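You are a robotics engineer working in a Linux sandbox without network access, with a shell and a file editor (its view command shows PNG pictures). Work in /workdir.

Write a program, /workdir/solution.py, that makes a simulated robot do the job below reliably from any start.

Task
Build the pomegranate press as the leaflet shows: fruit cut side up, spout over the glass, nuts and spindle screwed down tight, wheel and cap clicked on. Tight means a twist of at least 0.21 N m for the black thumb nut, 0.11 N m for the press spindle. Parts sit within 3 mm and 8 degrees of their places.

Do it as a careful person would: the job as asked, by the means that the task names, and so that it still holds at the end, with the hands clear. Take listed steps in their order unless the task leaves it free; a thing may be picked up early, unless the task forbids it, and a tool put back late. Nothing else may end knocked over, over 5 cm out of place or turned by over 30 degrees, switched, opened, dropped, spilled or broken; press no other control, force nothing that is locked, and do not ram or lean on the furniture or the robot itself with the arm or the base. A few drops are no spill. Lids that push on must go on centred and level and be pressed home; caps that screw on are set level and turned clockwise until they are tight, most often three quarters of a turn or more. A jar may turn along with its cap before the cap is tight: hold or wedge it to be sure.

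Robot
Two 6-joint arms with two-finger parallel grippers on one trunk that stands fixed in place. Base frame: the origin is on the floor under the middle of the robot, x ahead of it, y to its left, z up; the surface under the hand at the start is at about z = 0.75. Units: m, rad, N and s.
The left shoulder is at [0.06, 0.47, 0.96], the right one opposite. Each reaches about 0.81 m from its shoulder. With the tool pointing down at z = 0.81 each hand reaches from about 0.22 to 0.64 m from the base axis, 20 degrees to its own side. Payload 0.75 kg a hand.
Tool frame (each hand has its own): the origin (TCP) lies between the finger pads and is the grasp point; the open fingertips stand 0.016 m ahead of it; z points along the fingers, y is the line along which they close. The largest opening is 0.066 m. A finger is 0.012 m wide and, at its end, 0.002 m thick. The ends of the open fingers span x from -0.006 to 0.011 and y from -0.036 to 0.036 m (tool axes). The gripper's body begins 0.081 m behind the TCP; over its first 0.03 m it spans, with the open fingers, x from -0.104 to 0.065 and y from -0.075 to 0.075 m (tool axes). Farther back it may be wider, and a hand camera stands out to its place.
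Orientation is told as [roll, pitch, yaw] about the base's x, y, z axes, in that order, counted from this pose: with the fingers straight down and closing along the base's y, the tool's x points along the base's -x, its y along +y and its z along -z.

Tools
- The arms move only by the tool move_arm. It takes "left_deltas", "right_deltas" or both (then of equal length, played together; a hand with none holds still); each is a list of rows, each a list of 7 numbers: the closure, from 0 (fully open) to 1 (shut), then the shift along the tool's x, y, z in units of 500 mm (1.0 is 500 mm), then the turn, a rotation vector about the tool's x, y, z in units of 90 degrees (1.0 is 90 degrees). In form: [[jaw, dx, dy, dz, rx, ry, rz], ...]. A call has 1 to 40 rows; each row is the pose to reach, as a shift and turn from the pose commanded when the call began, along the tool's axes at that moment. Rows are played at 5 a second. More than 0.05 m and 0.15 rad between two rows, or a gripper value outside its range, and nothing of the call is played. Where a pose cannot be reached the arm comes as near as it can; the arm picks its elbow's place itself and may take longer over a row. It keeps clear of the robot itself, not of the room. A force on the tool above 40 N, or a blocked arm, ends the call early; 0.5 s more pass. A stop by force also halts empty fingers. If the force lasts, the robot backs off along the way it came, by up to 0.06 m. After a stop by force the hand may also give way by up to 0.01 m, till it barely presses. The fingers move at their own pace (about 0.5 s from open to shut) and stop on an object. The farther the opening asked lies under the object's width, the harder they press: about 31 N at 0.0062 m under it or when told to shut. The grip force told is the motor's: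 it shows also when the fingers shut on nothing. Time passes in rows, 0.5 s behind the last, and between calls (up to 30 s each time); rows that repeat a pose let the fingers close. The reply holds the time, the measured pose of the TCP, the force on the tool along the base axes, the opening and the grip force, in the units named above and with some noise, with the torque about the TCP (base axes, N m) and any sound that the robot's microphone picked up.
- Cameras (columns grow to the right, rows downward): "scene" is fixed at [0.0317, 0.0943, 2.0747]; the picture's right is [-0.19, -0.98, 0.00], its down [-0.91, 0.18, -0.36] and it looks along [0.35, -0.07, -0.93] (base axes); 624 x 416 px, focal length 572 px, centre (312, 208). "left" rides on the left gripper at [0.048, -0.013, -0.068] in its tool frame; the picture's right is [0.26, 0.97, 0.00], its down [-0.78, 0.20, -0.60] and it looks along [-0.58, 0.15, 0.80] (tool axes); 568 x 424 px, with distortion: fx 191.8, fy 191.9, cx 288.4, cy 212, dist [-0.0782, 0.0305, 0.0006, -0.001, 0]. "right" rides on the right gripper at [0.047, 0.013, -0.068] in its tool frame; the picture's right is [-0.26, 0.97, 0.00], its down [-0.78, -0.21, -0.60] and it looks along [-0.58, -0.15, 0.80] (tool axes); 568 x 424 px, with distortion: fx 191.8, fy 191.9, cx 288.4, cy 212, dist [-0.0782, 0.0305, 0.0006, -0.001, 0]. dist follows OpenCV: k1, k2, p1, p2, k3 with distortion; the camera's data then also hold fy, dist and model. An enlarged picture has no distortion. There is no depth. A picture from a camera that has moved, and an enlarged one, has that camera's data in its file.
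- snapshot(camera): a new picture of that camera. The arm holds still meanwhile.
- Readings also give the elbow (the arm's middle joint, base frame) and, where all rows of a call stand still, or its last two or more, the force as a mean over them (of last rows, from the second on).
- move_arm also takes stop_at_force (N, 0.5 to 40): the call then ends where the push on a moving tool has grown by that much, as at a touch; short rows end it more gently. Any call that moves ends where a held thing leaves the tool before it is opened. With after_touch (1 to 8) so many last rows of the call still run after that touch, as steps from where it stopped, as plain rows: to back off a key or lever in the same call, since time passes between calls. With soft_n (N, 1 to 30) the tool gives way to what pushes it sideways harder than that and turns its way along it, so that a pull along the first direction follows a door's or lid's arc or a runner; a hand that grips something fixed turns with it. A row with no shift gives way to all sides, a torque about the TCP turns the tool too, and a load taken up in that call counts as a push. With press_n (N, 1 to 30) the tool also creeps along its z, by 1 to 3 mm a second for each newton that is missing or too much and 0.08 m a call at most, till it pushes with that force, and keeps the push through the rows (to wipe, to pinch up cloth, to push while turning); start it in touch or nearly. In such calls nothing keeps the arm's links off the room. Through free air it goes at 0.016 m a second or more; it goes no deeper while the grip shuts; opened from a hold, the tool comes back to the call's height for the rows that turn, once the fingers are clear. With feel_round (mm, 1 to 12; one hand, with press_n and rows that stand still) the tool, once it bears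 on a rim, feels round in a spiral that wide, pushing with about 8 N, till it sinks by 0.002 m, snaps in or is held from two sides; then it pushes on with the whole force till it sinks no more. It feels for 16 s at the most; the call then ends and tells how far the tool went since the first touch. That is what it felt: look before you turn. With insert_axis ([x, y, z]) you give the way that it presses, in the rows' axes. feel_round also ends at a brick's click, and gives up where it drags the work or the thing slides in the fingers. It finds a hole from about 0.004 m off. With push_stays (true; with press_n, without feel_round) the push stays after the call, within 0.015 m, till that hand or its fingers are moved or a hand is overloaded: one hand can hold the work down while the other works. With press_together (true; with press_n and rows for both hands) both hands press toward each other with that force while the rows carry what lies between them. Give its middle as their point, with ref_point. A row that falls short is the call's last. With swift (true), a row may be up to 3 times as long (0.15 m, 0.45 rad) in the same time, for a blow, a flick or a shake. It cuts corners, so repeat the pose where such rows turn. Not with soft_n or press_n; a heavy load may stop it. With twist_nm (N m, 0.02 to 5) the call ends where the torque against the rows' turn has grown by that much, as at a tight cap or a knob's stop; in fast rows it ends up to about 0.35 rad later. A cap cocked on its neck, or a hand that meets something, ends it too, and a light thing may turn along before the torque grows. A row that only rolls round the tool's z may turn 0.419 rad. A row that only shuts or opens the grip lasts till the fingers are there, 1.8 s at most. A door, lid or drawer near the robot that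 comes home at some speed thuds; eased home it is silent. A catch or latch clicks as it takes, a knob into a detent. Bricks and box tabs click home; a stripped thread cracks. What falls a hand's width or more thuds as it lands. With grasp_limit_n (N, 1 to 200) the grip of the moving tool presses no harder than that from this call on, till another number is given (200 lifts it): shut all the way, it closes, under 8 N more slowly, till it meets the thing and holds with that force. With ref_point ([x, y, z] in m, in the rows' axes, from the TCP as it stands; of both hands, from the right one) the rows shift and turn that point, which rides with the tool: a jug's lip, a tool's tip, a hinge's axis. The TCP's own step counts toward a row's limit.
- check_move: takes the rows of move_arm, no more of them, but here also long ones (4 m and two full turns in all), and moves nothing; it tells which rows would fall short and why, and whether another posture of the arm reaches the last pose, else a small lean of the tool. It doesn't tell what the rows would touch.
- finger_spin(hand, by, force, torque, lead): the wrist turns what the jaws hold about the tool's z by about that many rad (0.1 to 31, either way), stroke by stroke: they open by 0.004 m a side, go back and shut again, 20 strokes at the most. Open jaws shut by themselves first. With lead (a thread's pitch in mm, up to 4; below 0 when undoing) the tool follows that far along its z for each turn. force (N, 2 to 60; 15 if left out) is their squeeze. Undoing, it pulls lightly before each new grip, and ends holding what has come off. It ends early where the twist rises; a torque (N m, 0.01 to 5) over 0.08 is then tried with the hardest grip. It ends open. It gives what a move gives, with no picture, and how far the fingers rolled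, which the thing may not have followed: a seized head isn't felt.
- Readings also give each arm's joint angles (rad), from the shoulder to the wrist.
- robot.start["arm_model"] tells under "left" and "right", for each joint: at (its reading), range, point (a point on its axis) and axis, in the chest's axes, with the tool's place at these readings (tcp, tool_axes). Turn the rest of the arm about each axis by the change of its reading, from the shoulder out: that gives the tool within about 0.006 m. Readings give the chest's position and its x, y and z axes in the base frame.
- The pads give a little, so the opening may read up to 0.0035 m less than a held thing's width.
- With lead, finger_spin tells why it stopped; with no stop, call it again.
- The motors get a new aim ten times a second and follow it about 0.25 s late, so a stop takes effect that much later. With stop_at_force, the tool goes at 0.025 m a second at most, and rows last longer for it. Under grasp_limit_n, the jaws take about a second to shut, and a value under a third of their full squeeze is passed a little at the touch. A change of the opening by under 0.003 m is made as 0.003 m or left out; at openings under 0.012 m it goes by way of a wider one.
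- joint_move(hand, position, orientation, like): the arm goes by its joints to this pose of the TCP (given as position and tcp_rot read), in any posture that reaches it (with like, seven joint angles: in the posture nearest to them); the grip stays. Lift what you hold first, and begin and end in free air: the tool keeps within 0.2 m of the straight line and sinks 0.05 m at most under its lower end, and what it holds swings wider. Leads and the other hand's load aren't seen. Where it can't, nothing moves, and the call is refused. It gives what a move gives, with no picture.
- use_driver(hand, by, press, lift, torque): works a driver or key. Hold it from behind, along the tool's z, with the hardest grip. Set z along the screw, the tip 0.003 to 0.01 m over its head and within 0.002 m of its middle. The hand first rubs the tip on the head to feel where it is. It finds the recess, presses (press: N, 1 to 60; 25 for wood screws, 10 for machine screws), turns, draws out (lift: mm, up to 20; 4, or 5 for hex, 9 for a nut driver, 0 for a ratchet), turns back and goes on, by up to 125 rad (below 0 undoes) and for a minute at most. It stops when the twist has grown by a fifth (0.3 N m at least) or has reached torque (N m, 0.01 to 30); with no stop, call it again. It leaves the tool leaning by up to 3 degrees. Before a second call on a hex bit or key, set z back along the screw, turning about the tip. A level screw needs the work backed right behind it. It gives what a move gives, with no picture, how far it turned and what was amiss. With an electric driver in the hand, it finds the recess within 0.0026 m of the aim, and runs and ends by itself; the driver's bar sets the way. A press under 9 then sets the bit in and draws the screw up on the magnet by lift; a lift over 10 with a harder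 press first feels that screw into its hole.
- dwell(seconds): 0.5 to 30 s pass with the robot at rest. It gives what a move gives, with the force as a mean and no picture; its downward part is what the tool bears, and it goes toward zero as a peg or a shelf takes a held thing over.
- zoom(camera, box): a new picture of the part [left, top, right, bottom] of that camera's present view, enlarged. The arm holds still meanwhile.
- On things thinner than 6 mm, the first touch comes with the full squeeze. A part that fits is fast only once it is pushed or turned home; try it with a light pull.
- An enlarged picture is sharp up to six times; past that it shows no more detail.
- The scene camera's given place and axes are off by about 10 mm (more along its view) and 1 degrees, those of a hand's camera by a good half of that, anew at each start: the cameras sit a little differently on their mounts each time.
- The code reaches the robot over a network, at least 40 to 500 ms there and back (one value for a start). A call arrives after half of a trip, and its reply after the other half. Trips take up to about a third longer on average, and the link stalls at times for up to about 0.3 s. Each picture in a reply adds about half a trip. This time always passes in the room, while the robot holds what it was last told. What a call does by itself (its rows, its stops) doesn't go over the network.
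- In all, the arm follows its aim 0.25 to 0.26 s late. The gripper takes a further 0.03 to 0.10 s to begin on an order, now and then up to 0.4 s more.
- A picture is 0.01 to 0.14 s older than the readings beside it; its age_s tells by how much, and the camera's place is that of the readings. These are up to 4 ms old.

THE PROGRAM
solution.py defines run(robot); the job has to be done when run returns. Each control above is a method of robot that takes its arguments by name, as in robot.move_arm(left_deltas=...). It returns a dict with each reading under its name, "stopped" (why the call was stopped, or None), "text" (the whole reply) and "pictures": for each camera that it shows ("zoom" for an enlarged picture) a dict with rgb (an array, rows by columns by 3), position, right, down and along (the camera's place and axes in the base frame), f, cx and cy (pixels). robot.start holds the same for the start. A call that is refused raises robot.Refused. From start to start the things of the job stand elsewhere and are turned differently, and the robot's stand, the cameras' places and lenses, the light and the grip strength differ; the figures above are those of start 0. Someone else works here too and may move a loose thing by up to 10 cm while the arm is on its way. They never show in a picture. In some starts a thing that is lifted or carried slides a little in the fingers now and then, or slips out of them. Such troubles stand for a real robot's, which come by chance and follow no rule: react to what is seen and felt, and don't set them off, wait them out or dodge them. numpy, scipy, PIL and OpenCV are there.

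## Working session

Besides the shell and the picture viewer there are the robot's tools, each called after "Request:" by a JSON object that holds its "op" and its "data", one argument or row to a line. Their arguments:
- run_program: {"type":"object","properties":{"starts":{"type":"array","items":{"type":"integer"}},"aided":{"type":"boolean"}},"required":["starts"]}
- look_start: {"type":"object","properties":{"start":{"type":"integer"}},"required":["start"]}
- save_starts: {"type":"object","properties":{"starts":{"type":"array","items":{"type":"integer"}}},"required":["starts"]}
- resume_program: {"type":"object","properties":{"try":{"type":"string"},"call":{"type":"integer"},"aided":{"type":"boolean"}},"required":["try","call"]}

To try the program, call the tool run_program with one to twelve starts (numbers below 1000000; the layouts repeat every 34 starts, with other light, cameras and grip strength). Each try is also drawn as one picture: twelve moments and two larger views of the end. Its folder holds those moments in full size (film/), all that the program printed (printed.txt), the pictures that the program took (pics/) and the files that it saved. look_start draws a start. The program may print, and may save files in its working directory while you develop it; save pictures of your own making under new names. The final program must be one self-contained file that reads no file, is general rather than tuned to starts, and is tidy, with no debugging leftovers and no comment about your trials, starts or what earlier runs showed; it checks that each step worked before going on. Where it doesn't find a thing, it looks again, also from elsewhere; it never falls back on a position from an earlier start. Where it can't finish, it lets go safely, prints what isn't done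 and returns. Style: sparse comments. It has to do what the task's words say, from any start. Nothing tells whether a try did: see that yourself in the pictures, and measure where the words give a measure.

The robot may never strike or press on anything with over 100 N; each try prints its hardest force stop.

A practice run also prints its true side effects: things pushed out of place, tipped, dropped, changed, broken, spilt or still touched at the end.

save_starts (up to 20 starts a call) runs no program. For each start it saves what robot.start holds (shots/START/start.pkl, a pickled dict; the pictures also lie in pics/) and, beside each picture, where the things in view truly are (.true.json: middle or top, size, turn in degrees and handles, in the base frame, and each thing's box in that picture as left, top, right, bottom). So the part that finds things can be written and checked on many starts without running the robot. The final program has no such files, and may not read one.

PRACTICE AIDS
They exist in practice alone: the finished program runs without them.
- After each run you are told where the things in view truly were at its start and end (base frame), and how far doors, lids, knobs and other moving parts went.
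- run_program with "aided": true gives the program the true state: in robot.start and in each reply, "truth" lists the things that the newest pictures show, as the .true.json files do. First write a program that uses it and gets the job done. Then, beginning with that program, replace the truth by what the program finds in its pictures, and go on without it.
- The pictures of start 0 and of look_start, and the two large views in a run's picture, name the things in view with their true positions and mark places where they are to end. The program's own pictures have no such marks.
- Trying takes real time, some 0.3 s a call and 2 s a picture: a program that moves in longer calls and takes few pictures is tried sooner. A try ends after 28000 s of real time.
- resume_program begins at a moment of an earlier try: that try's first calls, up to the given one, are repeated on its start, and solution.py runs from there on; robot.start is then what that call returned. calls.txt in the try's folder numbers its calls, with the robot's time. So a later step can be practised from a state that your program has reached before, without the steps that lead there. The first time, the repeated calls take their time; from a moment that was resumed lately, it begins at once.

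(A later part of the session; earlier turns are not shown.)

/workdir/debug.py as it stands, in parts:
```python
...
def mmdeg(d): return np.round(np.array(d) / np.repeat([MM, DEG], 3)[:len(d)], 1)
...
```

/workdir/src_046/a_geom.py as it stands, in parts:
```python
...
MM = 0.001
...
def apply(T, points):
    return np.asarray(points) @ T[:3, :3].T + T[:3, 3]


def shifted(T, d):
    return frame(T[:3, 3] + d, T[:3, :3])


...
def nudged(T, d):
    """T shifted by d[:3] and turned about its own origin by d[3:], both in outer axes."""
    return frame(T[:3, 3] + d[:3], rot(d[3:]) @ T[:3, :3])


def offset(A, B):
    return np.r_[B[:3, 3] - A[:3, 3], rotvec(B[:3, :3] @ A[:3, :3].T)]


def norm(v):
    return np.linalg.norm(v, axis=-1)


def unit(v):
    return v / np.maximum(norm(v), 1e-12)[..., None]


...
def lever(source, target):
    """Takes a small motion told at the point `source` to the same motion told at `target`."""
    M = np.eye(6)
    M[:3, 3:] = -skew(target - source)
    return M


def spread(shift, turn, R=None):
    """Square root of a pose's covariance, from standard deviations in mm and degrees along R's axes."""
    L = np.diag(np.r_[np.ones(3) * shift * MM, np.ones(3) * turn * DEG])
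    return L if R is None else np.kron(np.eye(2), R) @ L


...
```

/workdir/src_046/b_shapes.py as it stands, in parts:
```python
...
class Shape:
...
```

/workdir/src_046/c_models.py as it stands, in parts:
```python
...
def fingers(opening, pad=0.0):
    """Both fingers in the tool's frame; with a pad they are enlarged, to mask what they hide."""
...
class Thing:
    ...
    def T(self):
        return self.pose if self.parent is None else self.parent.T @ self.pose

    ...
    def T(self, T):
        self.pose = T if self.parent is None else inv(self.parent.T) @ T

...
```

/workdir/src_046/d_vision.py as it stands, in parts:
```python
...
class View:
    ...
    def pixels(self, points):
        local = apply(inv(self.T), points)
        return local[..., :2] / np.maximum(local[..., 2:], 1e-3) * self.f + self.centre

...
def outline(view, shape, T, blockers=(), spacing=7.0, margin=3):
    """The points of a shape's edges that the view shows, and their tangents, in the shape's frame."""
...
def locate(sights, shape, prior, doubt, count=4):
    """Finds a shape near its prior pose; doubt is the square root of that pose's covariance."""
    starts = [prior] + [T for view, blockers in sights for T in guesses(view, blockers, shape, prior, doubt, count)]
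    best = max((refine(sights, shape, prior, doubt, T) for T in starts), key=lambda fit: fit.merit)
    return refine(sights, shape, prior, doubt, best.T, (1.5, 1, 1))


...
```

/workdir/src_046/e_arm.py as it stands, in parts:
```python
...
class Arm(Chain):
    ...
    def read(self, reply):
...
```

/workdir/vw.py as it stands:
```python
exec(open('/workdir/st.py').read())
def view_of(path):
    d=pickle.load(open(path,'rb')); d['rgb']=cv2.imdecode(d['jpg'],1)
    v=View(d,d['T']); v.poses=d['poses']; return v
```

View /tmp/m.png

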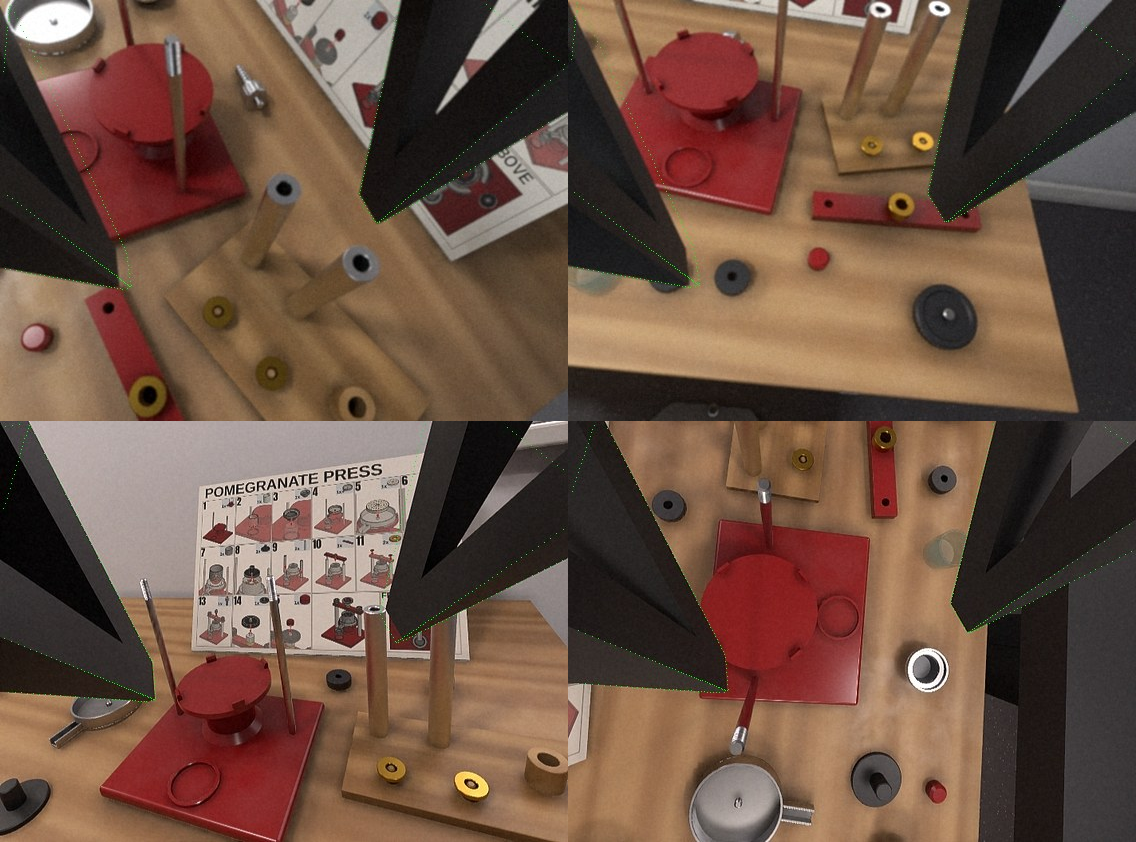

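```bash
cd /workdir && cat st.py | head -40; cat debug.py | head -120; cat src/a_geom.py | sed -n 1,132p
```

```text
"""Loads a checkpoint offline."""
import glob,os,sys
exec(''.join(open(f).read() for f in sorted(glob.glob('/workdir/src/*.py')))+'\n'+open('/workdir/debug.py').read())
def log(*a): print(*a)
def keep(*a): pass
def load(run,n):
    class U(pickle.Unpickler):
        def persistent_load(s,k): return None if k=='robot' else np.zeros([int(v) for v in k.split()[1:]] + [3], np.uint8) if k.startswith('img ') else globals().get(k[6:],Ground) if k.startswith('class ') else KINDS[k]
    c=U(open(f'/workdir/runs/{run}/state{n}.pkl','rb')).load()
    c.to_do=seats()[len(seats())-len(c.to_do):]
    return c
import pickle, time, os, sys, traceback
np.set_printoptions(precision=1, suppress=True, linewidth=200)
_LOG = []
def log(*a):
    with open('log.txt', 'a') as f: print(*a, file=f)
def mmdeg(d): return np.round(np.array(d) / np.repeat([MM, DEG], 3)[:len(d)], 1)
_N = [0]; _TRUE = {}; _LAST = ['']
def keep(view, items, tag):
    img = view.rgb.copy()
    for (shape, T), col in zip(items, itertools.cycle([(0, 255, 0), (0, 255, 255), (255, 0, 255), (255, 255, 0)])):
        p, _ = outline(view, shape, T, (), 5)
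        for u in np.round(view.pixels(apply(T, p))).astype(int): img[u[1], u[0]] = col
    os.makedirs('k', exist_ok=True); _N[0] += 1
    cv2.imwrite(f'k/{_N[0]:03d}_{tag}.jpg', img[::-1, ::-1, ::-1], [cv2.IMWRITE_JPEG_QUALITY, 88])
    pickle.dump(dict(jpg=cv2.imencode('.jpg', view.rgb, [cv2.IMWRITE_JPEG_QUALITY, 93, cv2.IMWRITE_JPEG_SAMPLING_FACTOR, cv2.IMWRITE_JPEG_SAMPLING_FACTOR_444])[1], f=view.f, cx=view.centre[0] + .5, cy=view.centre[1] + .5, T=view.T, poses=[T for _, T in items]), open(f'k/{_N[0]:03d}_{tag}.pkl', 'wb'))
    log(f'  [k {_N[0]}]')
def said(reply):
    return ' | '.join(l for l in reply['text'].split('\n') if 'out of reach' in l or l and not l.startswith(('left', 'right', 'chest', 'time', 'truth', 'The picture')))[:300]
class Counted:
    def __init__(s, robot, n=0): s.r, s.n, s.start, s.Refused, s.truth = robot, n, robot.start, robot.Refused, None
    def __getattr__(s, k):
        f = getattr(s.r, k)
        def call(**a):
            s.n += 1
            r = f(**a); s.truth = r.get('truth') or s.truth
            if r.get('truth'):
                T = r['truth']; T = T['things'] if isinstance(T, dict) else T
                _TRUE.update({x['name']: x for x in T})
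            return r
        return call
class _P(pickle.Pickler):
    def persistent_id(s, o):
        if isinstance(o, Counted): return 'robot'
        if isinstance(o, np.ndarray) and o.dtype == np.uint8 and o.ndim == 3: return 'img %d %d' % o.shape[:2]
        if isinstance(o, Kind): return [k for k in KINDS if KINDS[k] is o][0]
        if isinstance(o, type) and o.__name__ in globals() and globals()[o.__name__] is o and o.__module__ == Thing.__module__: return 'class ' + o.__name__
def checkpoint(cell):
    log(f'=== checkpoint {cell.robot.n} cpu {time.process_time():.0f} next {cell.to_do[0].name if cell.to_do else None}')
    trace(cell)
    g = cell.ground and cell.ground.maps
    if cell.ground: cell.ground.maps = g.astype(np.float16)
    with open(f'state{cell.robot.n}.pkl', 'wb') as f: _P(f).dump(cell)
    if cell.ground: cell.ground.maps = g
def restore(path, robot):
    class U(pickle.Unpickler):
        def persistent_load(s, k): return robot if k == 'robot' else np.zeros([int(v) for v in k.split()[1:]] + [3], np.uint8) if k.startswith('img ') else None if k == 'none' else globals().get(k[6:], Ground) if k.startswith('class ') else KINDS[k]
    return U(open(path, 'rb')).load()
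def begin(robot):
    if robot.start['time_s'] > 1:
        def when(run_, n): return float(open(f'/workdir/runs/{run_}/calls.txt').read().split('\n' + n + ' ')[1].split()[0])
        run_, n = min((l.split() for l in open('/workdir/resume.txt') if l.strip()), key=lambda l: abs(when(*l) - robot.start['time_s']))
        c = restore(f'/workdir/runs/{run_}/state{n}.pkl', Counted(robot, int(n)))
        old, all_ = c.to_do, seats()
        c.done, c.to_do = all_[:len(all_) - len(old)], all_[len(all_) - len(old):]
        for t in c.things:
            if t.seat is not None:
                was, t.seat = t.seat, [x for x in all_ if x.name == t.seat.name and norm(x.at - t.seat.at) < 0.01][0]
                if getattr(was, 'part', getattr(was, 'started', None)) is t: t.seat.part = t
        for a in c.arms: a.__dict__.setdefault('clicked', False)
        if c.to_do[0].name == 'cap': c.named('wheel')[0].pose[2, 3] = 0.198
        return c
    return Builder(Counted(robot))
def show(c, tag, *watch):
    T = c.robot.truth or []
    T = T['things'] if isinstance(T, dict) else T
    log(tag, [(x['name'][-8:], x['centre'], x.get('yaw'), x.get('tilt')) for x in T if any(k in x['name'] for k in watch)])
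def truly(c, thing):
    try: return _truly(c, thing)
    except Exception as e: return 'TRUE? ' + repr(e)
def _truly(c, thing):
    T = c.robot.truth or []
    T = T['things'] if isinstance(T, dict) else T
    key = {'plate': 'press plate', 'pan': 'juice pan', 'fruit': 'pomegranate half'}.get(thing.name, thing.name)
    b = [x for x in T if 'press base' in x['name']]; m = [x for x in T if key in x['name']]
    if not b or not m: return ''
    x = min(m, key=lambda x: norm(np.array(x['centre']) - thing.T[:3, 3]))
    B = frame(b[0]['centre'], rz(b[0]['yaw'] * DEG)) @ frame((0, 0.0285, -0.096))
    p = apply(inv(B), np.array(x['centre']) + (rz(x['yaw'] * DEG) @ (0, 0.017, 0) if thing.name == 'pan' else 0)) * 1e3
    return f"TRUE {p[:2]} foot {x['foot_top_z'][0] * 1e3 - 750:.0f} tilt {x['tilt']} yaw {(x['yaw'] - b[0]['yaw'] + 180) % 360 - 180}"
def probe(c, arm, tag):
    if not c.robot.truth: return
    c.robot.zoom(camera=arm.side, box=[70, 50, 498, 374])
    t = arm.held; P = inv(c.base.T) @ t.T
    log(f"  probe {tag} {t.name} thought {apply(P, (0, 0, t.kind.top / 2))[:2] * 1e3} foot {P[2, 3] * 1e3:.1f} {truly(c, t)} F {arm.force}")
def trace(c):
    b = [x for n, x in _TRUE.items() if 'press base' in n]
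    if not b: return
    B = frame(b[0]['centre'], rz(b[0]['yaw'] * DEG)) @ frame((0, 0.0285, -0.096)); out = []
    for n, x in _TRUE.items():
        for key in ('glass', 'strainer', 'juice pan', 'disc', 'pomegranate half', 'basket', 'press plate', 'crossbar'):
            if key in n and 'yaw' in x:
                p = apply(inv(B), np.array(x['centre']) + (rz(x['yaw'] * DEG) @ (0, 0.017, 0) if 'pan' in key else 0))[:2] * 1e3 - (0, RING_Y * (key in ('glass', 'strainer')))
                if norm(p) < 15: out.append(f"{key.split()[-1][:2]} {p[0]:.0f},{p[1]:.0f}" + (f" y{(x['yaw'] - b[0]['yaw'] + 180) % 360 - 180:.0f}" if 'pan' in key else '') + (f" t{x['tilt']}" if x['tilt'] > 1 else ''))
    log('TRACE', ' | '.join(sorted(out)))
"""Builds the pomegranate press with two arms, guided by the scene camera and the hand cameras."""
import functools
import itertools
import math

import cv2
import numpy as np
from scipy.ndimage import maximum_filter
from scipy.spatial import ConvexHull
from scipy.spatial.transform import Rotation

MM = 0.001
DEG = math.pi / 180
TABLE = 0.75
UP = np.array([0.0, 0.0, 1.0])
HANDS = ("left", "right")


class Trouble(Exception):
    """A step did not work out."""


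# ---------------------------------------------------------------- poses

def rot(v):
    return cv2.Rodrigues(np.array(v, float))[0]


def rotvec(R):
    return Rotation.from_matrix(R).as_rotvec()


def rx(a):
    c, s = math.cos(a), math.sin(a)
    return np.array([[1, 0, 0], [0, c, -s], [0, s, c]])


def ry(a):
    c, s = math.cos(a), math.sin(a)
    return np.array([[c, 0, s], [0, 1, 0], [-s, 0, c]])


def rz(a):
    c, s = math.cos(a), math.sin(a)
    return np.array([[c, -s, 0], [s, c, 0], [0, 0, 1]])


def frame(p=(0, 0, 0), R=None):
    T = np.eye(4)
    T[:3, 3] = p
    if R is not None:
        T[:3, :3] = R
    return T


def inv(T):
    return frame(-T[:3, :3].T @ T[:3, 3], T[:3, :3].T)


def apply(T, points):
    return np.asarray(points) @ T[:3, :3].T + T[:3, 3]


def shifted(T, d):
    return frame(T[:3, 3] + d, T[:3, :3])


def raised(T, height):
    return shifted(T, UP * height)


def nudged(T, d):
    """T shifted by d[:3] and turned about its own origin by d[3:], both in outer axes."""
    return frame(T[:3, 3] + d[:3], rot(d[3:]) @ T[:3, :3])


def offset(A, B):
    return np.r_[B[:3, 3] - A[:3, 3], rotvec(B[:3, :3] @ A[:3, :3].T)]


def norm(v):
    return np.linalg.norm(v, axis=-1)


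def unit(v):
    return v / np.maximum(norm(v), 1e-12)[..., None]


def wrap(a):
    return (a + math.pi) % math.tau - math.pi


def yaw_of(T):
    return math.atan2(T[1, 0] - T[0, 1], T[0, 0] + T[1, 1])


def tilt_of(T):
    return math.acos(min(1.0, max(-1.0, T[2, 2])))


def lies(T):
    return tilt_of(T) > 25 * DEG


def level(T, height=TABLE):
    return frame((*T[:2, 3], height), rz(yaw_of(T)))


def heading(a):
    return np.array([math.cos(a), math.sin(a), 0.0])


def skew(v):
    return np.array([[0, -v[2], v[1]], [v[2], 0, -v[0]], [-v[1], v[0], 0]])


def lever(source, target):
    """Takes a small motion told at the point `source` to the same motion told at `target`."""
    M = np.eye(6)
    M[:3, 3:] = -skew(target - source)
    return M


def spread(shift, turn, R=None):
    """Square root of a pose's covariance, from standard deviations in mm and degrees along R's axes."""
    L = np.diag(np.r_[np.ones(3) * shift * MM, np.ones(3) * turn * DEG])
    return L if R is None else np.kron(np.eye(2), R) @ L


def root(covariance):
    values, vectors = np.linalg.eigh(covariance)
    return vectors * np.sqrt(np.maximum(values, 0))
```

```bash
cd /workdir && export OMP_NUM_THREADS=1 OPENBLAS_NUM_THREADS=1 && cat > t_fing.py <<'E'
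exec(open('vw.py').read())
import time
shape = Shape(*fingers(0.066).solids[::2])
rng=np.random.default_rng(0)
files=sorted(glob.glob('runs/046_*/k/*_fingers.pkl'))[int(sys.argv[1])::2]
bad=[0,0]; n=0; tt=0
for f in files:
    v=view_of(f); T0=v.poses[0]
    M=lever(v.eye,T0[:3,3])@spread([4,4,10],0.5,v.T[:3,:3])
    def new(prior,doubt):
        towards=unit(v.eye-prior[:3,3])
        return max((locate([(v,())],shape,shifted(prior,towards*d*MM),2*doubt,2) for d in (-9,-6,-3,0,3,6,9)),key=lambda f:f.score)
    D=lever(v.eye,T0[:3,3])@spread([0.8,0.8,1.0],0.3,v.T[:3,:3])
    ref=new(T0,D); ref=new(ref.T,D)
    out=[]
    for k in range(3):
        prior=nudged(ref.T,lever(v.eye,T0[:3,3])@spread([2,2,4],0.4,v.T[:3,:3])@rng.normal(size=6))
        a=locate([(v,())],shape,prior,D); t=time.time(); b=new(prior,D); tt+=time.time()-t
        n+=1
        for i,x in enumerate((a,b)): bad[i]+= norm(offset(ref.T,x.T)[:3])>0.7*MM
        out.append(f"{a.score:.2f}/{b.score:.2f} {norm(offset(ref.T,b.T)[:3])*1e3:.1f}")
    print(f[5:-12], f"{ref.score:.2f}", mmdeg(offset(T0,ref.T)), out)
print(bad,n,tt/n)
E
(python t_fing.py 0 > t0.txt & python t_fing.py 1 > t1.txt; wait); cat t0.txt t1.txt | cut -c1-170
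```

```text
046_start17/k/005 0.63 [ 0.2 -0.2 -0.1  0.  -0.1  0.3] ['0.63/0.63 0.1', '0.63/0.63 0.1', '0.53/0.63 0.0']
046_start17/k/014 0.70 [ 0.2  0.1 -0.1  0.1 -0.1 -0. ] ['0.69/0.70 0.0', '0.69/0.70 0.0', '0.70/0.70 0.1']
046_start20/k/005 0.70 [-0.1  0.   0.1 -0.  -0.2 -0.1] ['0.69/0.70 0.0', '0.70/0.70 0.0', '0.69/0.70 0.0']
046_start20/k/014 0.55 [-0.   0.1  0.   0.2  0.  -0.1] ['0.55/0.55 0.0', '0.30/0.55 0.0', '0.54/0.55 0.0']
046_start21/k/005 0.65 [ 0.1 -0.  -0.1  0.  -0.2  0. ] ['0.34/0.64 0.0', '0.64/0.64 0.1', '0.63/0.64 0.0']
046_start21/k/014 0.66 [ 0.1  0.1 -0.1  0.  -0.1 -0.1] ['0.66/0.66 0.0', '0.40/0.66 0.0', '0.64/0.66 0.0']
046_start22/k/005 0.60 [-2.2  2.7  4.6 -0.5 -0.3  1.7] ['0.60/0.60 0.2', '0.54/0.60 0.2', '0.60/0.60 0.1']
046_start22/k/014 0.69 [-1.7 -1.9  2.   0.1 -0.3  0.6] ['0.69/0.69 0.0', '0.68/0.69 0.0', '0.67/0.69 0.1']
046_start23/k/005 0.67 [ 0.  -0.   0.  -0.1 -0.1  0. ] ['0.50/0.67 0.0', '0.66/0.67 0.1', '0.66/0.67 0.1']
046_start23/k/014 0.55 [ 0.  -0.   0.   0.1 -0.1  0. ] ['0.39/0.55 0.0', '0.45/0.55 0.0', '0.54/0.55 0.0']
046_start24/k/005 0.65 [-0.1  0.   0.1 -0.1 -0.3  0. ] ['0.64/0.65 0.0', '0.65/0.65 0.0', '0.63/0.65 0.1']
046_start24/k/014 0.56 [ 0.   0.   0.   0.1 -0.3  0. ] ['0.56/0.55 0.0', '0.55/0.55 0.0', '0.55/0.55 0.1']
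046_start25/k/005 0.68 [ 0.  -0.   0.  -0.1 -0.2 -0. ] ['0.66/0.67 0.0', '0.66/0.67 0.0', '0.66/0.67 0.1']
046_start25/k/014 0.68 [ 0.  -0.   0.1  0.2 -0.1  0.1] ['0.33/0.68 0.0', '0.67/0.68 0.0', '0.67/0.68 0.0']
046_start26/k/005 0.66 [ 0.  -0.  -0.2 -0.  -0.1  0. ] ['0.65/0.65 0.0', '0.65/0.65 0.0', '0.65/0.66 0.0']
046_start26/k/014 0.58 [-0.   0.1 -0.2  0.2  0.2  0.1] ['0.55/0.57 0.1', '0.38/0.58 0.0', '0.39/0.58 0.0']
046_start40/k/005 0.63 [-0.1  0.   0.1 -0.  -0.1  0.2] ['0.63/0.63 0.0', '0.63/0.63 0.0', '0.61/0.63 0.0']
046_start40/k/014 0.72 [-0.  -0.   0.2  0.1 -0.1  0. ] ['0.71/0.71 0.1', '0.67/0.71 0.1', '0.71/0.71 0.1']
046_start48/k/005 0.57 [ 0.1 -0.1 -0.4  0.2 -0.3  0.1] ['0.57/0.57 0.0', '0.57/0.57 0.0', '0.56/0.57 0.0']
046_start48/k/014 0.58 [ 0.1 -0.  -0.2  0.1 -0.2  0. ] ['0.57/0.57 0.0', '0.44/0.57 0.0', '0.58/0.57 0.0']
046_start49/k/005 0.60 [ 0.2 -0.1 -0.1 -0.1 -0.2 -0. ] ['0.25/0.60 0.0', '0.60/0.60 0.0', '0.59/0.60 0.0']
046_start49/k/014 0.64 [ 0.1  0.  -0.1  0.1 -0.1  0.1] ['0.64/0.64 0.1', '0.64/0.64 0.0', '0.64/0.64 0.0']
046_start53/k/005 0.64 [-0.  -0.   0.1 -0.  -0.1  0. ] ['0.63/0.64 0.0', '0.50/0.64 0.0', '0.63/0.64 0.0']
046_start53/k/014 0.61 [-2.2  0.2  3.9 -0.2 -0.3 -0.9] ['0.60/0.61 0.0', '0.39/0.61 0.1', '0.59/0.61 0.0']
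[np.int64(15), np.int64(0)] 72 0.3173014786508348
046_start17/k/008 0.68 [ 0.1 -0.2 -0.2  0.  -0.2  0.3] ['0.68/0.68 0.0', '0.68/0.69 0.1', '0.55/0.68 0.0']
046_start17/k/017 0.60 [ 0.   0.1 -0.2  0.   0.1  0. ] ['0.59/0.60 0.1', '0.59/0.60 0.1', '0.60/0.60 0.1']
046_start20/k/008 0.73 [-0.  -0.  -0.1 -0.2 -0.  -0. ] ['0.73/0.73 0.0', '0.73/0.73 0.1', '0.73/0.73 0.1']
046_start20/k/017 0.69 [ 0.   0.   0.   0.1 -0.2 -0.2] ['0.69/0.69 0.0', '0.38/0.69 0.1', '0.68/0.70 0.0']
046_start21/k/008 0.57 [ 0.2 -0.1 -0.1 -0.2 -0.3 -0. ] ['0.33/0.57 0.0', '0.57/0.57 0.1', '0.56/0.57 0.0']
046_start21/k/017 0.59 [ 0.   0.1 -0.1 -0.  -0.1 -0.1] ['0.60/0.59 0.0', '0.59/0.59 0.0', '0.57/0.58 0.0']
046_start22/k/008 0.62 [ 0.2 -0.3 -0.2 -0.1 -0.3  0.3] ['0.61/0.62 0.0', '0.60/0.62 0.0', '0.61/0.62 0.0']
046_start22/k/017 0.75 [-0.  -0.2  0.4 -0.  -0.4  0. ] ['0.75/0.75 0.0', '0.74/0.75 0.0', '0.73/0.75 0.0']
046_start23/k/008 0.70 [-0.  -0.  -0.  -0.1 -0.   0. ] ['0.48/0.70 0.0', '0.70/0.70 0.1', '0.69/0.70 0.1']
046_start23/k/017 0.61 [-2.2 -6.2  7.5  0.3  0.1 -1.5] ['0.51/0.61 0.0', '0.60/0.61 0.0', '0.46/0.61 0.0']
046_start24/k/008 0.71 [0.  0.  0.2 0.1 0.1 0. ] ['0.68/0.69 0.1', '0.68/0.69 0.1', '0.67/0.68 0.0']
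046_start24/k/017 0.55 [-0.  -0.1  0.1  0.3 -0.  -0. ] ['0.55/0.55 0.0', '0.54/0.55 0.0', '0.54/0.55 0.1']
046_start25/k/008 0.64 [ 0.  -0.   0.  -0.1  0.  -0. ] ['0.63/0.64 0.0', '0.63/0.64 0.1', '0.63/0.64 0.1']
046_start25/k/017 0.65 [-0.   0.   0.1  0.   0.1  0. ] ['0.36/0.65 0.1', '0.64/0.65 0.0', '0.65/0.66 0.0']
046_start26/k/008 0.57 [ 0.1 -0.  -0.1 -0.  -0.1  0. ] ['0.56/0.57 0.0', '0.57/0.57 0.0', '0.57/0.57 0.0']
046_start26/k/017 0.59 [ 0.1 -0.  -0.1  0.2 -0.1  0. ] ['0.57/0.58 0.1', '0.45/0.59 0.0', '0.25/0.59 0.1']
046_start40/k/008 0.64 [-0.  -0.   0.1 -0.  -0.2  0.1] ['0.63/0.64 0.1', '0.64/0.64 0.1', '0.63/0.64 0.0']
046_start40/k/017 0.67 [-0.  -0.   0.   0.  -0.1 -0.1] ['0.67/0.67 0.0', '0.63/0.67 0.1', '0.67/0.67 0.0']
046_start48/k/008 0.60 [ 0.2 -0.3 -0.2 -0.1 -0.3  0.3] ['0.60/0.60 0.0', '0.59/0.60 0.0', '0.58/0.60 0.0']
046_start48/k/017 0.59 [ 0.   0.1 -0.1  0.1 -0.  -0. ] ['0.59/0.59 0.0', '0.57/0.59 0.1', '0.59/0.59 0.1']
046_start49/k/008 0.73 [-0.  -0.  -0.2 -0.2 -0.1  0. ] ['0.23/0.73 0.0', '0.73/0.73 0.0', '0.72/0.73 0.0']
046_start49/k/017 0.63 [ 0.2  0.1 -0.1  0.1 -0.1  0.1] ['0.62/0.63 0.0', '0.63/0.63 0.0', '0.63/0.63 0.0']
046_start53/k/008 0.65 [-6.1  1.6  5.2 -0.2  0.2  1.3] ['0.64/0.65 0.0', '0.45/0.65 0.0', '0.64/0.65 0.0']
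046_start53/k/017 0.61 [-1.   1.7  3.2 -0.4 -0.1 -0.9] ['0.60/0.61 0.0', '0.59/0.61 0.1', '0.59/0.61 0.0']
[np.int64(11), np.int64(0)] 72 0.33003323939111495
```

```bash
cd /workdir && export OMP_NUM_THREADS=1 OPENBLAS_NUM_THREADS=1 && grep -n "def fingers" -A22 src/*.py | cut -d: -f2- | cut -c1-200; cat > t_fing2.py <<'E'
exec(open('vw.py').read())
shape = Shape(*fingers(0.066).solids[::2])
ims=[]
for f in ['046_start22/k/005','046_start23/k/017','046_start53/k/008','046_start53/k/017']:
    v=view_of('runs/'+f+'_fingers.pkl'); T0=v.poses[0]
    def new(prior,doubt):
        towards=unit(v.eye-prior[:3,3])
        return max((locate([(v,())],shape,shifted(prior,towards*d*MM),2*doubt,2) for d in (-9,-6,-3,0,3,6,9)),key=lambda f:f.score)
    D=lever(v.eye,T0[:3,3])@spread([0.8,0.8,1.0],0.3,v.T[:3,:3])
    ref=new(T0,D); ref=new(ref.T,D)
    img=np.uint8(255*(v.rgb/255.)**0.6)
    for T,col in ((T0,(0,255,0)),(ref.T,(255,0,255))):
        p,_=outline(v,shape,T,(),4)
        for u in np.round(v.pixels(apply(T,p))).astype(int): img[u[1],u[0]]=col
    ims.append(cv2.resize(img[::-1,::-1,::-1],(852,630)))
cv2.imwrite('/tmp/m.png',np.vstack([np.hstack(ims[:2]),np.hstack(ims[2:])]))
E
python t_fing2.py
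```

```text
18:def fingers(opening, pad=0.0):
src/c_models.py-19-    """Both fingers in the tool's frame; with a pad they are enlarged, to mask what they hide."""
src/c_models.py-20-    half, solids = opening / MM / 2, []

src/c_models.py-22-        tip = [(x, side * (half + y), 15.5 + pad) for x in (-1.6 - pad, 8.4 + pad) for y in (-pad, 1.8 + pad)]
src/c_models.py-23-        foot = [(x, side * (half + y), -40) for x in (-22 - pad, 18.9 + pad) for y in (5.5 - pad, 26.4 + pad)]
src/c_models.py-24-        solids.append(Hull(tip + foot))
src/c_models.py-25-        solids.append(box((-30, 27), (side * (half + 5), side * (half + 28)), (-62, -40), sharp=False))
src/c_models.py-26-    return Shape(*solids)
src/c_models.py-27-
src/c_models.py-28-
src/c_models.py-29-ROD_X, RING_Y = 72.1, -83.4
src/c_models.py-30-TAB = np.array([(x, y, z) for x, z in ((46.8, 72), (51.6, 72), (51.6, 79), (49.6, 79), (46.8, 76)) for y in (-6, 6)])
src/c_models.py-31-BASE = Shape(
src/c_models.py-32-    *rounded_plate((-94.9, 94.9), (-112.8, 55.4), (3.2, 15.8), 3.9),
src/c_models.py-33-    Lathe([(0, 15.8), (35.9, 15.8), (27.9, 23.9), (27.9, 66), (52, 66), (52, 72), (0, 72)]),
src/c_models.py-34-    Lathe([(21.3, 15.8), (24.8, 15.8), (24.8, 19.9), (21.3, 19.9)], (0, RING_Y, 0)),
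src/c_models.py-35-    *[Lathe([(0, 15.8), (3.9, 15.8), (3.9, 191), (2.8, 192.2), (0, 192.2)], (x, 0, 0)) for x in (-ROD_X, ROD_X)],
src/c_models.py-36-    *[Hull(TAB @ rz(a * DEG).T) for a in (45, 135, 225, 315)])
src/c_models.py-37-RACK = Shape(box((-99.7, 99.7), (-51.8, 51.8), (0, 9.8)),
src/c_models.py-38-             Lathe([(6.8, 10), (13, 10), (13, 33.4), (12.4, 34), (6.8, 34)], (55.3, 0.4, 0), faint=(0,)))
 [(-60, -28, 18), (0, -28, 18)], "column": [(-75, 25.5, 10), (-20, 25.5, 10)]}
src/c_models.py-40-HOLDER = (55.3, 0.4, 10)
```

View /tmp/m.png

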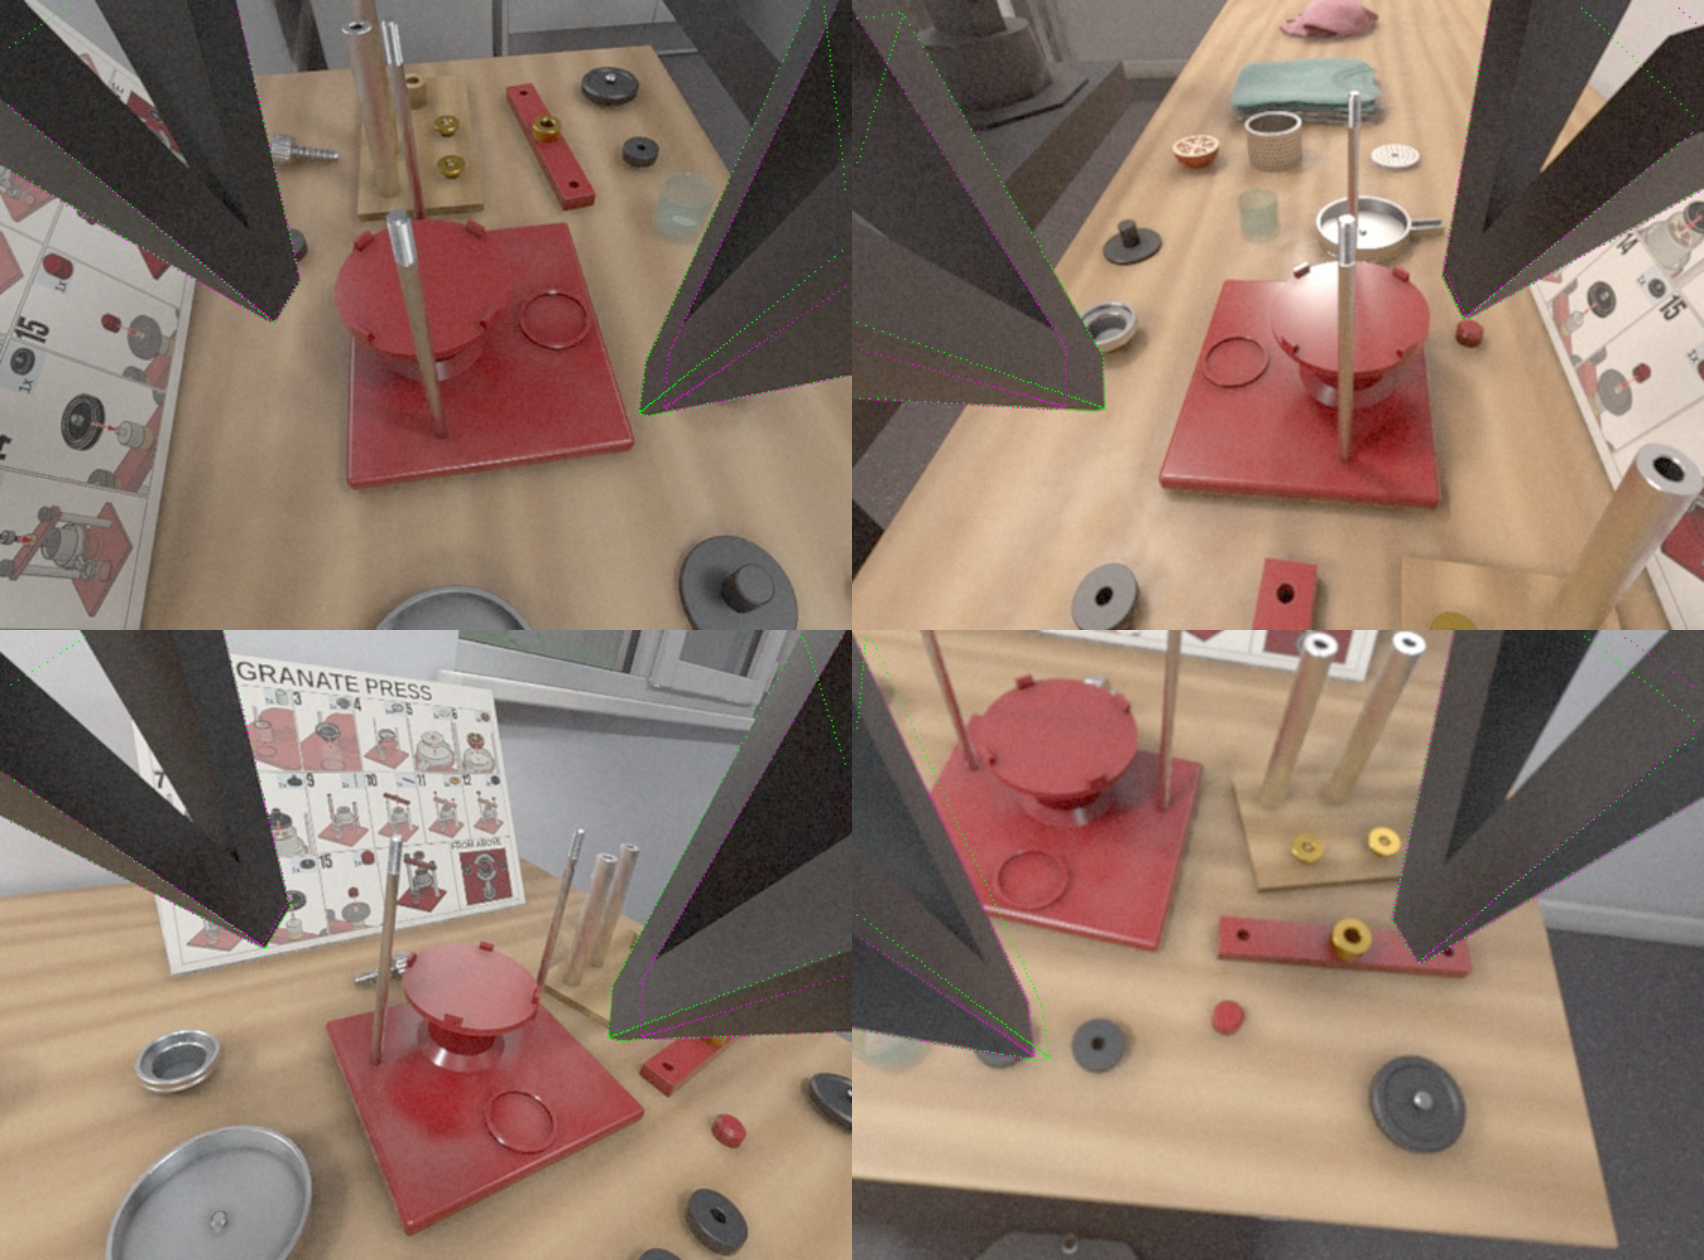

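```bash
cd /workdir && cat src/b_shapes.py | sed -n 1,119p | grep -n "class Hull" -A32; sed -n 1,17p src/c_models.py; sed -n 40,173p src/c_models.py
```

```text
54:class Hull:
55-    """A convex solid, given by its corners in mm."""
56-
57-    def __init__(self, corners, sharp=True):
58-        self.corners = np.array(corners, float) * MM
59-        hull = ConvexHull(self.corners)
60-        self.planes = np.unique(hull.equations.round(7), axis=0)
61-        creases = [tuple(np.intersect1d(hull.simplices[i], hull.simplices[j]))
62-                   for i, neighbours in enumerate(hull.neighbors) for j in neighbours
63-                   if sharp and hull.equations[i, :3] @ hull.equations[j, :3] < 0.9]
64-        self.lines = [self.corners[list(pair)] for pair in sorted(set(creases))]
65-
66-    def edges(self, eye, step):
67-        lines = [(np.zeros((0, 3)), np.zeros((0, 3)))] + [line_samples(a, b, step) for a, b in self.lines]
68-        return np.vstack([p for p, _ in lines]), np.vstack([t for _, t in lines])
69-
70-    def hides(self, points, eye):
71-        depth = points @ self.planes[:, :3].T + self.planes[:, 3] + 0.05 * MM
72-        rate = (eye - points) @ self.planes[:, :3].T
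73-        t = -depth / np.where(rate == 0, 1e-12, rate)
74-        return np.where(rate < 0, t, 0).max(1, initial=0) < np.where(rate >= 0, t, 1).min(1, initial=1)
75-
76-
77-def line_samples(a, b, step):
78-    n = max(1, int(norm(b - a) / step))
79-    return a + (np.arange(n)[:, None] + 0.5) / n * (b - a), np.tile(unit(b - a), (n, 1))
80-
81-
82-def box(x, y, z, R=None, sharp=True):
83-    corners = np.array(list(itertools.product(x, y, z)), float)
84-    return Hull(corners if R is None else corners @ R.T, sharp)
85-
86-


# ---------------------------------------------------------------- the things

def rounded_plate(x, y, z, fillet):
    levels = ((0, fillet), (0.3 * fillet, 0.3 * fillet), (fillet, 0))
    solids = [Hull([corner for a, b in levels for corner in itertools.product(
        (x[0] + a, x[1] - a), (y[0] + a, y[1] - a), (z[0] + b, z[1] - b))], sharp=False)]
    for (low, high), across, axis in ((x, y, 0), (y, x, 1)):
        profile = [(0, low + fillet), (fillet, low + fillet), (fillet, high - fillet), (0, high - fillet)]
        for side, level in itertools.product((across[0] + fillet, across[1] - fillet), (z[0] + fillet, z[1] - fillet)):
            at, R = ((0, side, level), ry(90 * DEG)) if axis == 0 else ((side, 0, level), rx(-90 * DEG))
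            solids.append(Lathe(profile, at, R, faint=range(4)))
    return solids


@functools.lru_cache(64)
HOLDER = (55.3, 0.4, 10)


def post(radius, low, high, x=0.0, y=0.0, wall=0.0):
    """An obstacle is a row of: middle, half sizes, corner radius, wall (0 if solid), bottom and top."""
    return np.array([x, y, 0, 0, radius, wall, low, high]) * MM


def block(x, y, low, high):
    return np.array([np.mean(x), np.mean(y), (x[1] - x[0]) / 2, (y[1] - y[0]) / 2, 0, 0, low, high]) * MM


class Kind:
    """What a thing looks like, the room it takes and where it is gripped; lengths in mm.

    It is gripped `width` wide at the height `at`, on its axis or, by a wall, `aside` from it.
    `symmetry` is the turn after which it looks the same, 0 for a round thing; `marks` show how it is turned.
    """

    def __init__(self, shape, room, width=0, at=0, aside=0, spare=9, force=200, symmetry=0, marks=()):
        self.shape, self.room, self.force, self.symmetry = shape, np.array(room), force, symmetry
        self.marks = np.reshape(marks, (-1, 3)) * MM
        self.width, self.at, self.aside = width * MM, at * MM, aside * MM
        self.open, self.ajar = min(width + 2 * spare, 66) * MM, min(width + (5 if width > 50 else 9), 66) * MM
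        self.top = self.room[:, 7].max()
        self.radius = (norm(np.abs(self.room[:, :2]) + self.room[:, 2:4]) + self.room[:, 4]).max()
        ring = np.array([heading(a) for a in np.arange(12) * math.tau / 12])[:, :2]
        self.skins = []
        for x, y, hx, hy, r, _, low, high in self.room:
            plan = [(u, v) for u in np.linspace(-hx, hx, 2 + int(hx * 150)) for v in np.linspace(-hy, hy, 2 + int(hy * 150))]
            levels = np.linspace(low, high, 2 + int((high - low) * 60))
            self.skins.append(np.array([(x + u, y + v, z) for z in levels for u, v in (ring * r if r else plan)]))
        self.skin = np.vstack(self.skins)


def turned(profile, clear=False, **options):
    return Shape(Lathe(profile, **options), clear=clear)


KINDS = {
    "base": Kind(BASE, [block((-95, 95), (-113, 56), 0, 16), post(52, 16, 72), post(25, 16, 20, y=RING_Y),
                        post(5, 16, 192, -ROD_X), post(5, 16, 192, ROD_X),
                        *[post(6, 72, 79, x, y) for x in (-35, 35) for y in (-35, 35)]], symmetry=math.tau),
    "rack": Kind(RACK, [block((-100, 100), (-52, 52), 0, 10), post(13, 10, 34, 55.3),
                        *[post(5, 10, 21, x, y) for x, y, _ in RACK_SEATS["washer"]],
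                        *[post(4, 10, 50, x, y) for x, y, _ in RACK_SEATS["column"]]], symmetry=math.tau),
    "glass": Kind(turned([(0, 0), (20, 0), (19.85, 41.3), (19, 42), (18.2, 41.3), (17, 7.3), (0, 7.3)], clear=True),
                  [post(20, 0, 42)], 40, 31, force=15),
    "strainer": Kind(turned([(0, 0), (14, 0), (16.5, 12), (24.5, 12), (24.5, 15.3), (24.6, 21.4), (24, 22), (22, 22),
                             (21.4, 21.5), (21.4, 17), (16.7, 16), (16.2, 15.3), (15.6, 13.1), (13.1, 0.5), (0, 0.5)],
                            faint=(1, 2, 9), rough=(1,)),
                     [post(16.5, 0, 12), post(24.6, 12, 22)], 49, 18, force=20),
    "pan": Kind(Shape(Lathe([(0, 0), (45.5, 0), (46, 2.5), (46, 19.4), (45.5, 20), (43.6, 20), (43.1, 19.4), (43.1, 4),
                             (4.1, 4), (4.1, 8.6), (2.4, 10.1), (0, 10.1)], faint=(1, 7)),
                      box((-7.85, -5.6), (-80, -45.5), (4.7, 12)), box((5.6, 7.85), (-80, -45.5), (4.7, 12)),
                      box((-7.85, 7.85), (-80, -45.5), (3.1, 4.7))),
                [post(46, 0, 4), post(46, 0, 20, wall=3), post(4, 4, 10), block((-8, 8), (-80, -46), 3, 12)],
                3, 12, aside=44.5, spare=7, symmetry=math.tau, marks=[(0, -60, 12), (0, -80, 8)]),
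    "disc": Kind(turned([(5, 0), (29, 0.5), (29, 8.5), (28.5, 9), (5.5, 9), (5, 8.5)]), [post(29, 0, 9)], 58, 7.5),
    "fruit": Kind(turned([(0, 0), (14, 0), (21, 4.2), (25.8, 10.7), (28, 18), (28.25, 27), (0, 27)], faint=(1, 2, 3, 4)),
                  [post(22, 0, 8), post(28, 8, 27)], 56, 22, force=6),
    "basket": Kind(turned([(30.5, 0.3), (34, 0.4), (34, 49.4), (33.45, 50), (31, 50), (30.5, 49.4)]),
                   [post(34, 0, 50, wall=3.5)], 3.5, 44, aside=32.25, spare=7),
    "plate": Kind(turned([(0, 0), (29, 0.2), (29, 4.9), (28.1, 6), (9, 6), (9, 29.1), (8, 30), (0, 30)]),
                  [post(29, 0, 6), post(9, 6, 30)], 18, 20),
    "column": Kind(turned([(4.4, 0), (9.6, 0.5), (9.6, 139.3), (9, 140), (5.15, 140), (4.4, 139.2)], faint=(0,)),
                   [post(9.5, 0, 140)], 19, 120),
    "crossbar": Kind(Shape(box((-88, 88), (-13.85, 13.85), (0.2, 13.8)),
                           *[Lathe([(0, 13.8), (4.6, 13.8), (4.6, 13.81), (0, 13.81)], (x, 0, 0), faint=(1,)) for x in (-ROD_X, ROD_X)],
                           Lathe([(6.45, 13.8), (13, 13.8), (13, 25.4), (12.4, 26), (7.05, 26), (6.45, 25.4)], faint=(0,))),
                     [block((-88, 88), (-14, 14), 0, 14), post(13, 14, 26)], 26, 21.5, symmetry=math.pi,
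                     marks=[(-ROD_X - 8, 0, 14), (ROD_X + 8, 0, 14)]),
    "washer": Kind(turned([(4.55, 0), (12, 0.45), (12, 3.4), (11.5, 4), (5.1, 4), (4.55, 3.4)], faint=(0,)),
                   [post(12, 0, 4)], 24, 4.5, spare=6),
    "nut": Kind(turned([(4.3, 0), (9, 0), (9, 5.3), (16, 5.3), (16, 15.4), (15.4, 16), (4.9, 16), (4.3, 15.4)], faint=(0, 2)),
                [post(9, 0, 5), post(16.3, 5, 16)], 32, 11),
    "spindle": Kind(turned([(0, 0), (3.8, 0), (5.4, 3), (5.4, 38), (12.3, 38), (13, 38.7), (13, 53.3), (12.3, 54),
                            (3.95, 54), (3.95, 63.8), (2.8, 65), (0, 65)], faint=(2, 3, 4, 8)),
                    [post(6, 0, 38), post(13, 38, 54), post(4, 54, 65)], 26, 46),
    "wheel": Kind(turned([(0, 0), (9, 0), (9, 5), (29.35, 5), (29.35, 12.9), (27.3, 15), (23.2, 15), (21.2, 13), (5, 13), (5, 18.8),
                          (4, 20), (0, 20)], faint=(1, 2)),
                  [post(9, 0, 5), post(29.4, 5, 15), post(5, 15, 20)], 58, 10.5),
    "cap": Kind(turned([(0, 0), (10.4, 0.3), (10.45, 11.9), (7.4, 15), (0, 15)]), [post(10.6, 0, 15)], 21, 8),
}
LOADED_RACK = Shape(*RACK.solids, *[Lathe(KINDS[name].shape.solids[0].profile / MM, at, faint=(0,))
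                                    for name, seats in RACK_SEATS.items() for at in seats])


class Thing:
    """A thing whose pose is kept in the room's frame or in that of its parent: another thing or an arm."""

    def __init__(self, name, T=None):
        self.name, self.kind, self.pose = name, KINDS[name], T
        self.parent = self.seat = None

    @property
    def T(self):
        return self.pose if self.parent is None else self.parent.T @ self.pose

    @T.setter
    def T(self, T):
        self.pose = T if self.parent is None else inv(self.parent.T) @ T

    @property
    def holder(self):
        return None if self.parent is None or isinstance(self.parent, Thing) else self.parent

    def mount(self, parent, pose=None):
        T = self.T
        self.parent, self.pose = parent, pose
        if pose is None:
            self.T = T

    def askew(self):
        """By how much a thing that is not round is turned on its parent."""
        return math.remainder(yaw_of(self.pose), self.kind.symmetry) if self.kind.symmetry else 0.0

    def lose(self, why="is not where it was"):
        self.pose = self.parent = None
        raise Trouble(f"the {self.name} {why}")

    def obstacles(self, T=None):
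        """The thing's obstacle rows in the room, each followed by the cosine and sine of its turn."""
        T, rows = self.T if T is None else T, []
        for x, y, hx, hy, r, wall, low, high in self.kind.room:
            ends, yaw = apply(T, [(x, y, low), (x, y, high)]), yaw_of(T)
            if tilt_of(T) > 8 * DEG:
                run = ends[1] - ends[0]
                girth = r + math.hypot(hx, hy)
                slope = girth * math.sin(tilt_of(T))
                hx, hy, r, wall, yaw = norm(run[:2]) / 2 + girth * abs(T[2, 2]), girth, 0, 0, math.atan2(run[1], run[0])
                ends[:, 2] = ends[:, 2].min() - slope, ends[:, 2].max() + slope
            rows.append([*ends.mean(0)[:2], hx, hy, r, wall, *ends[:, 2], math.cos(yaw), math.sin(yaw)])
        return np.array(rows)
```

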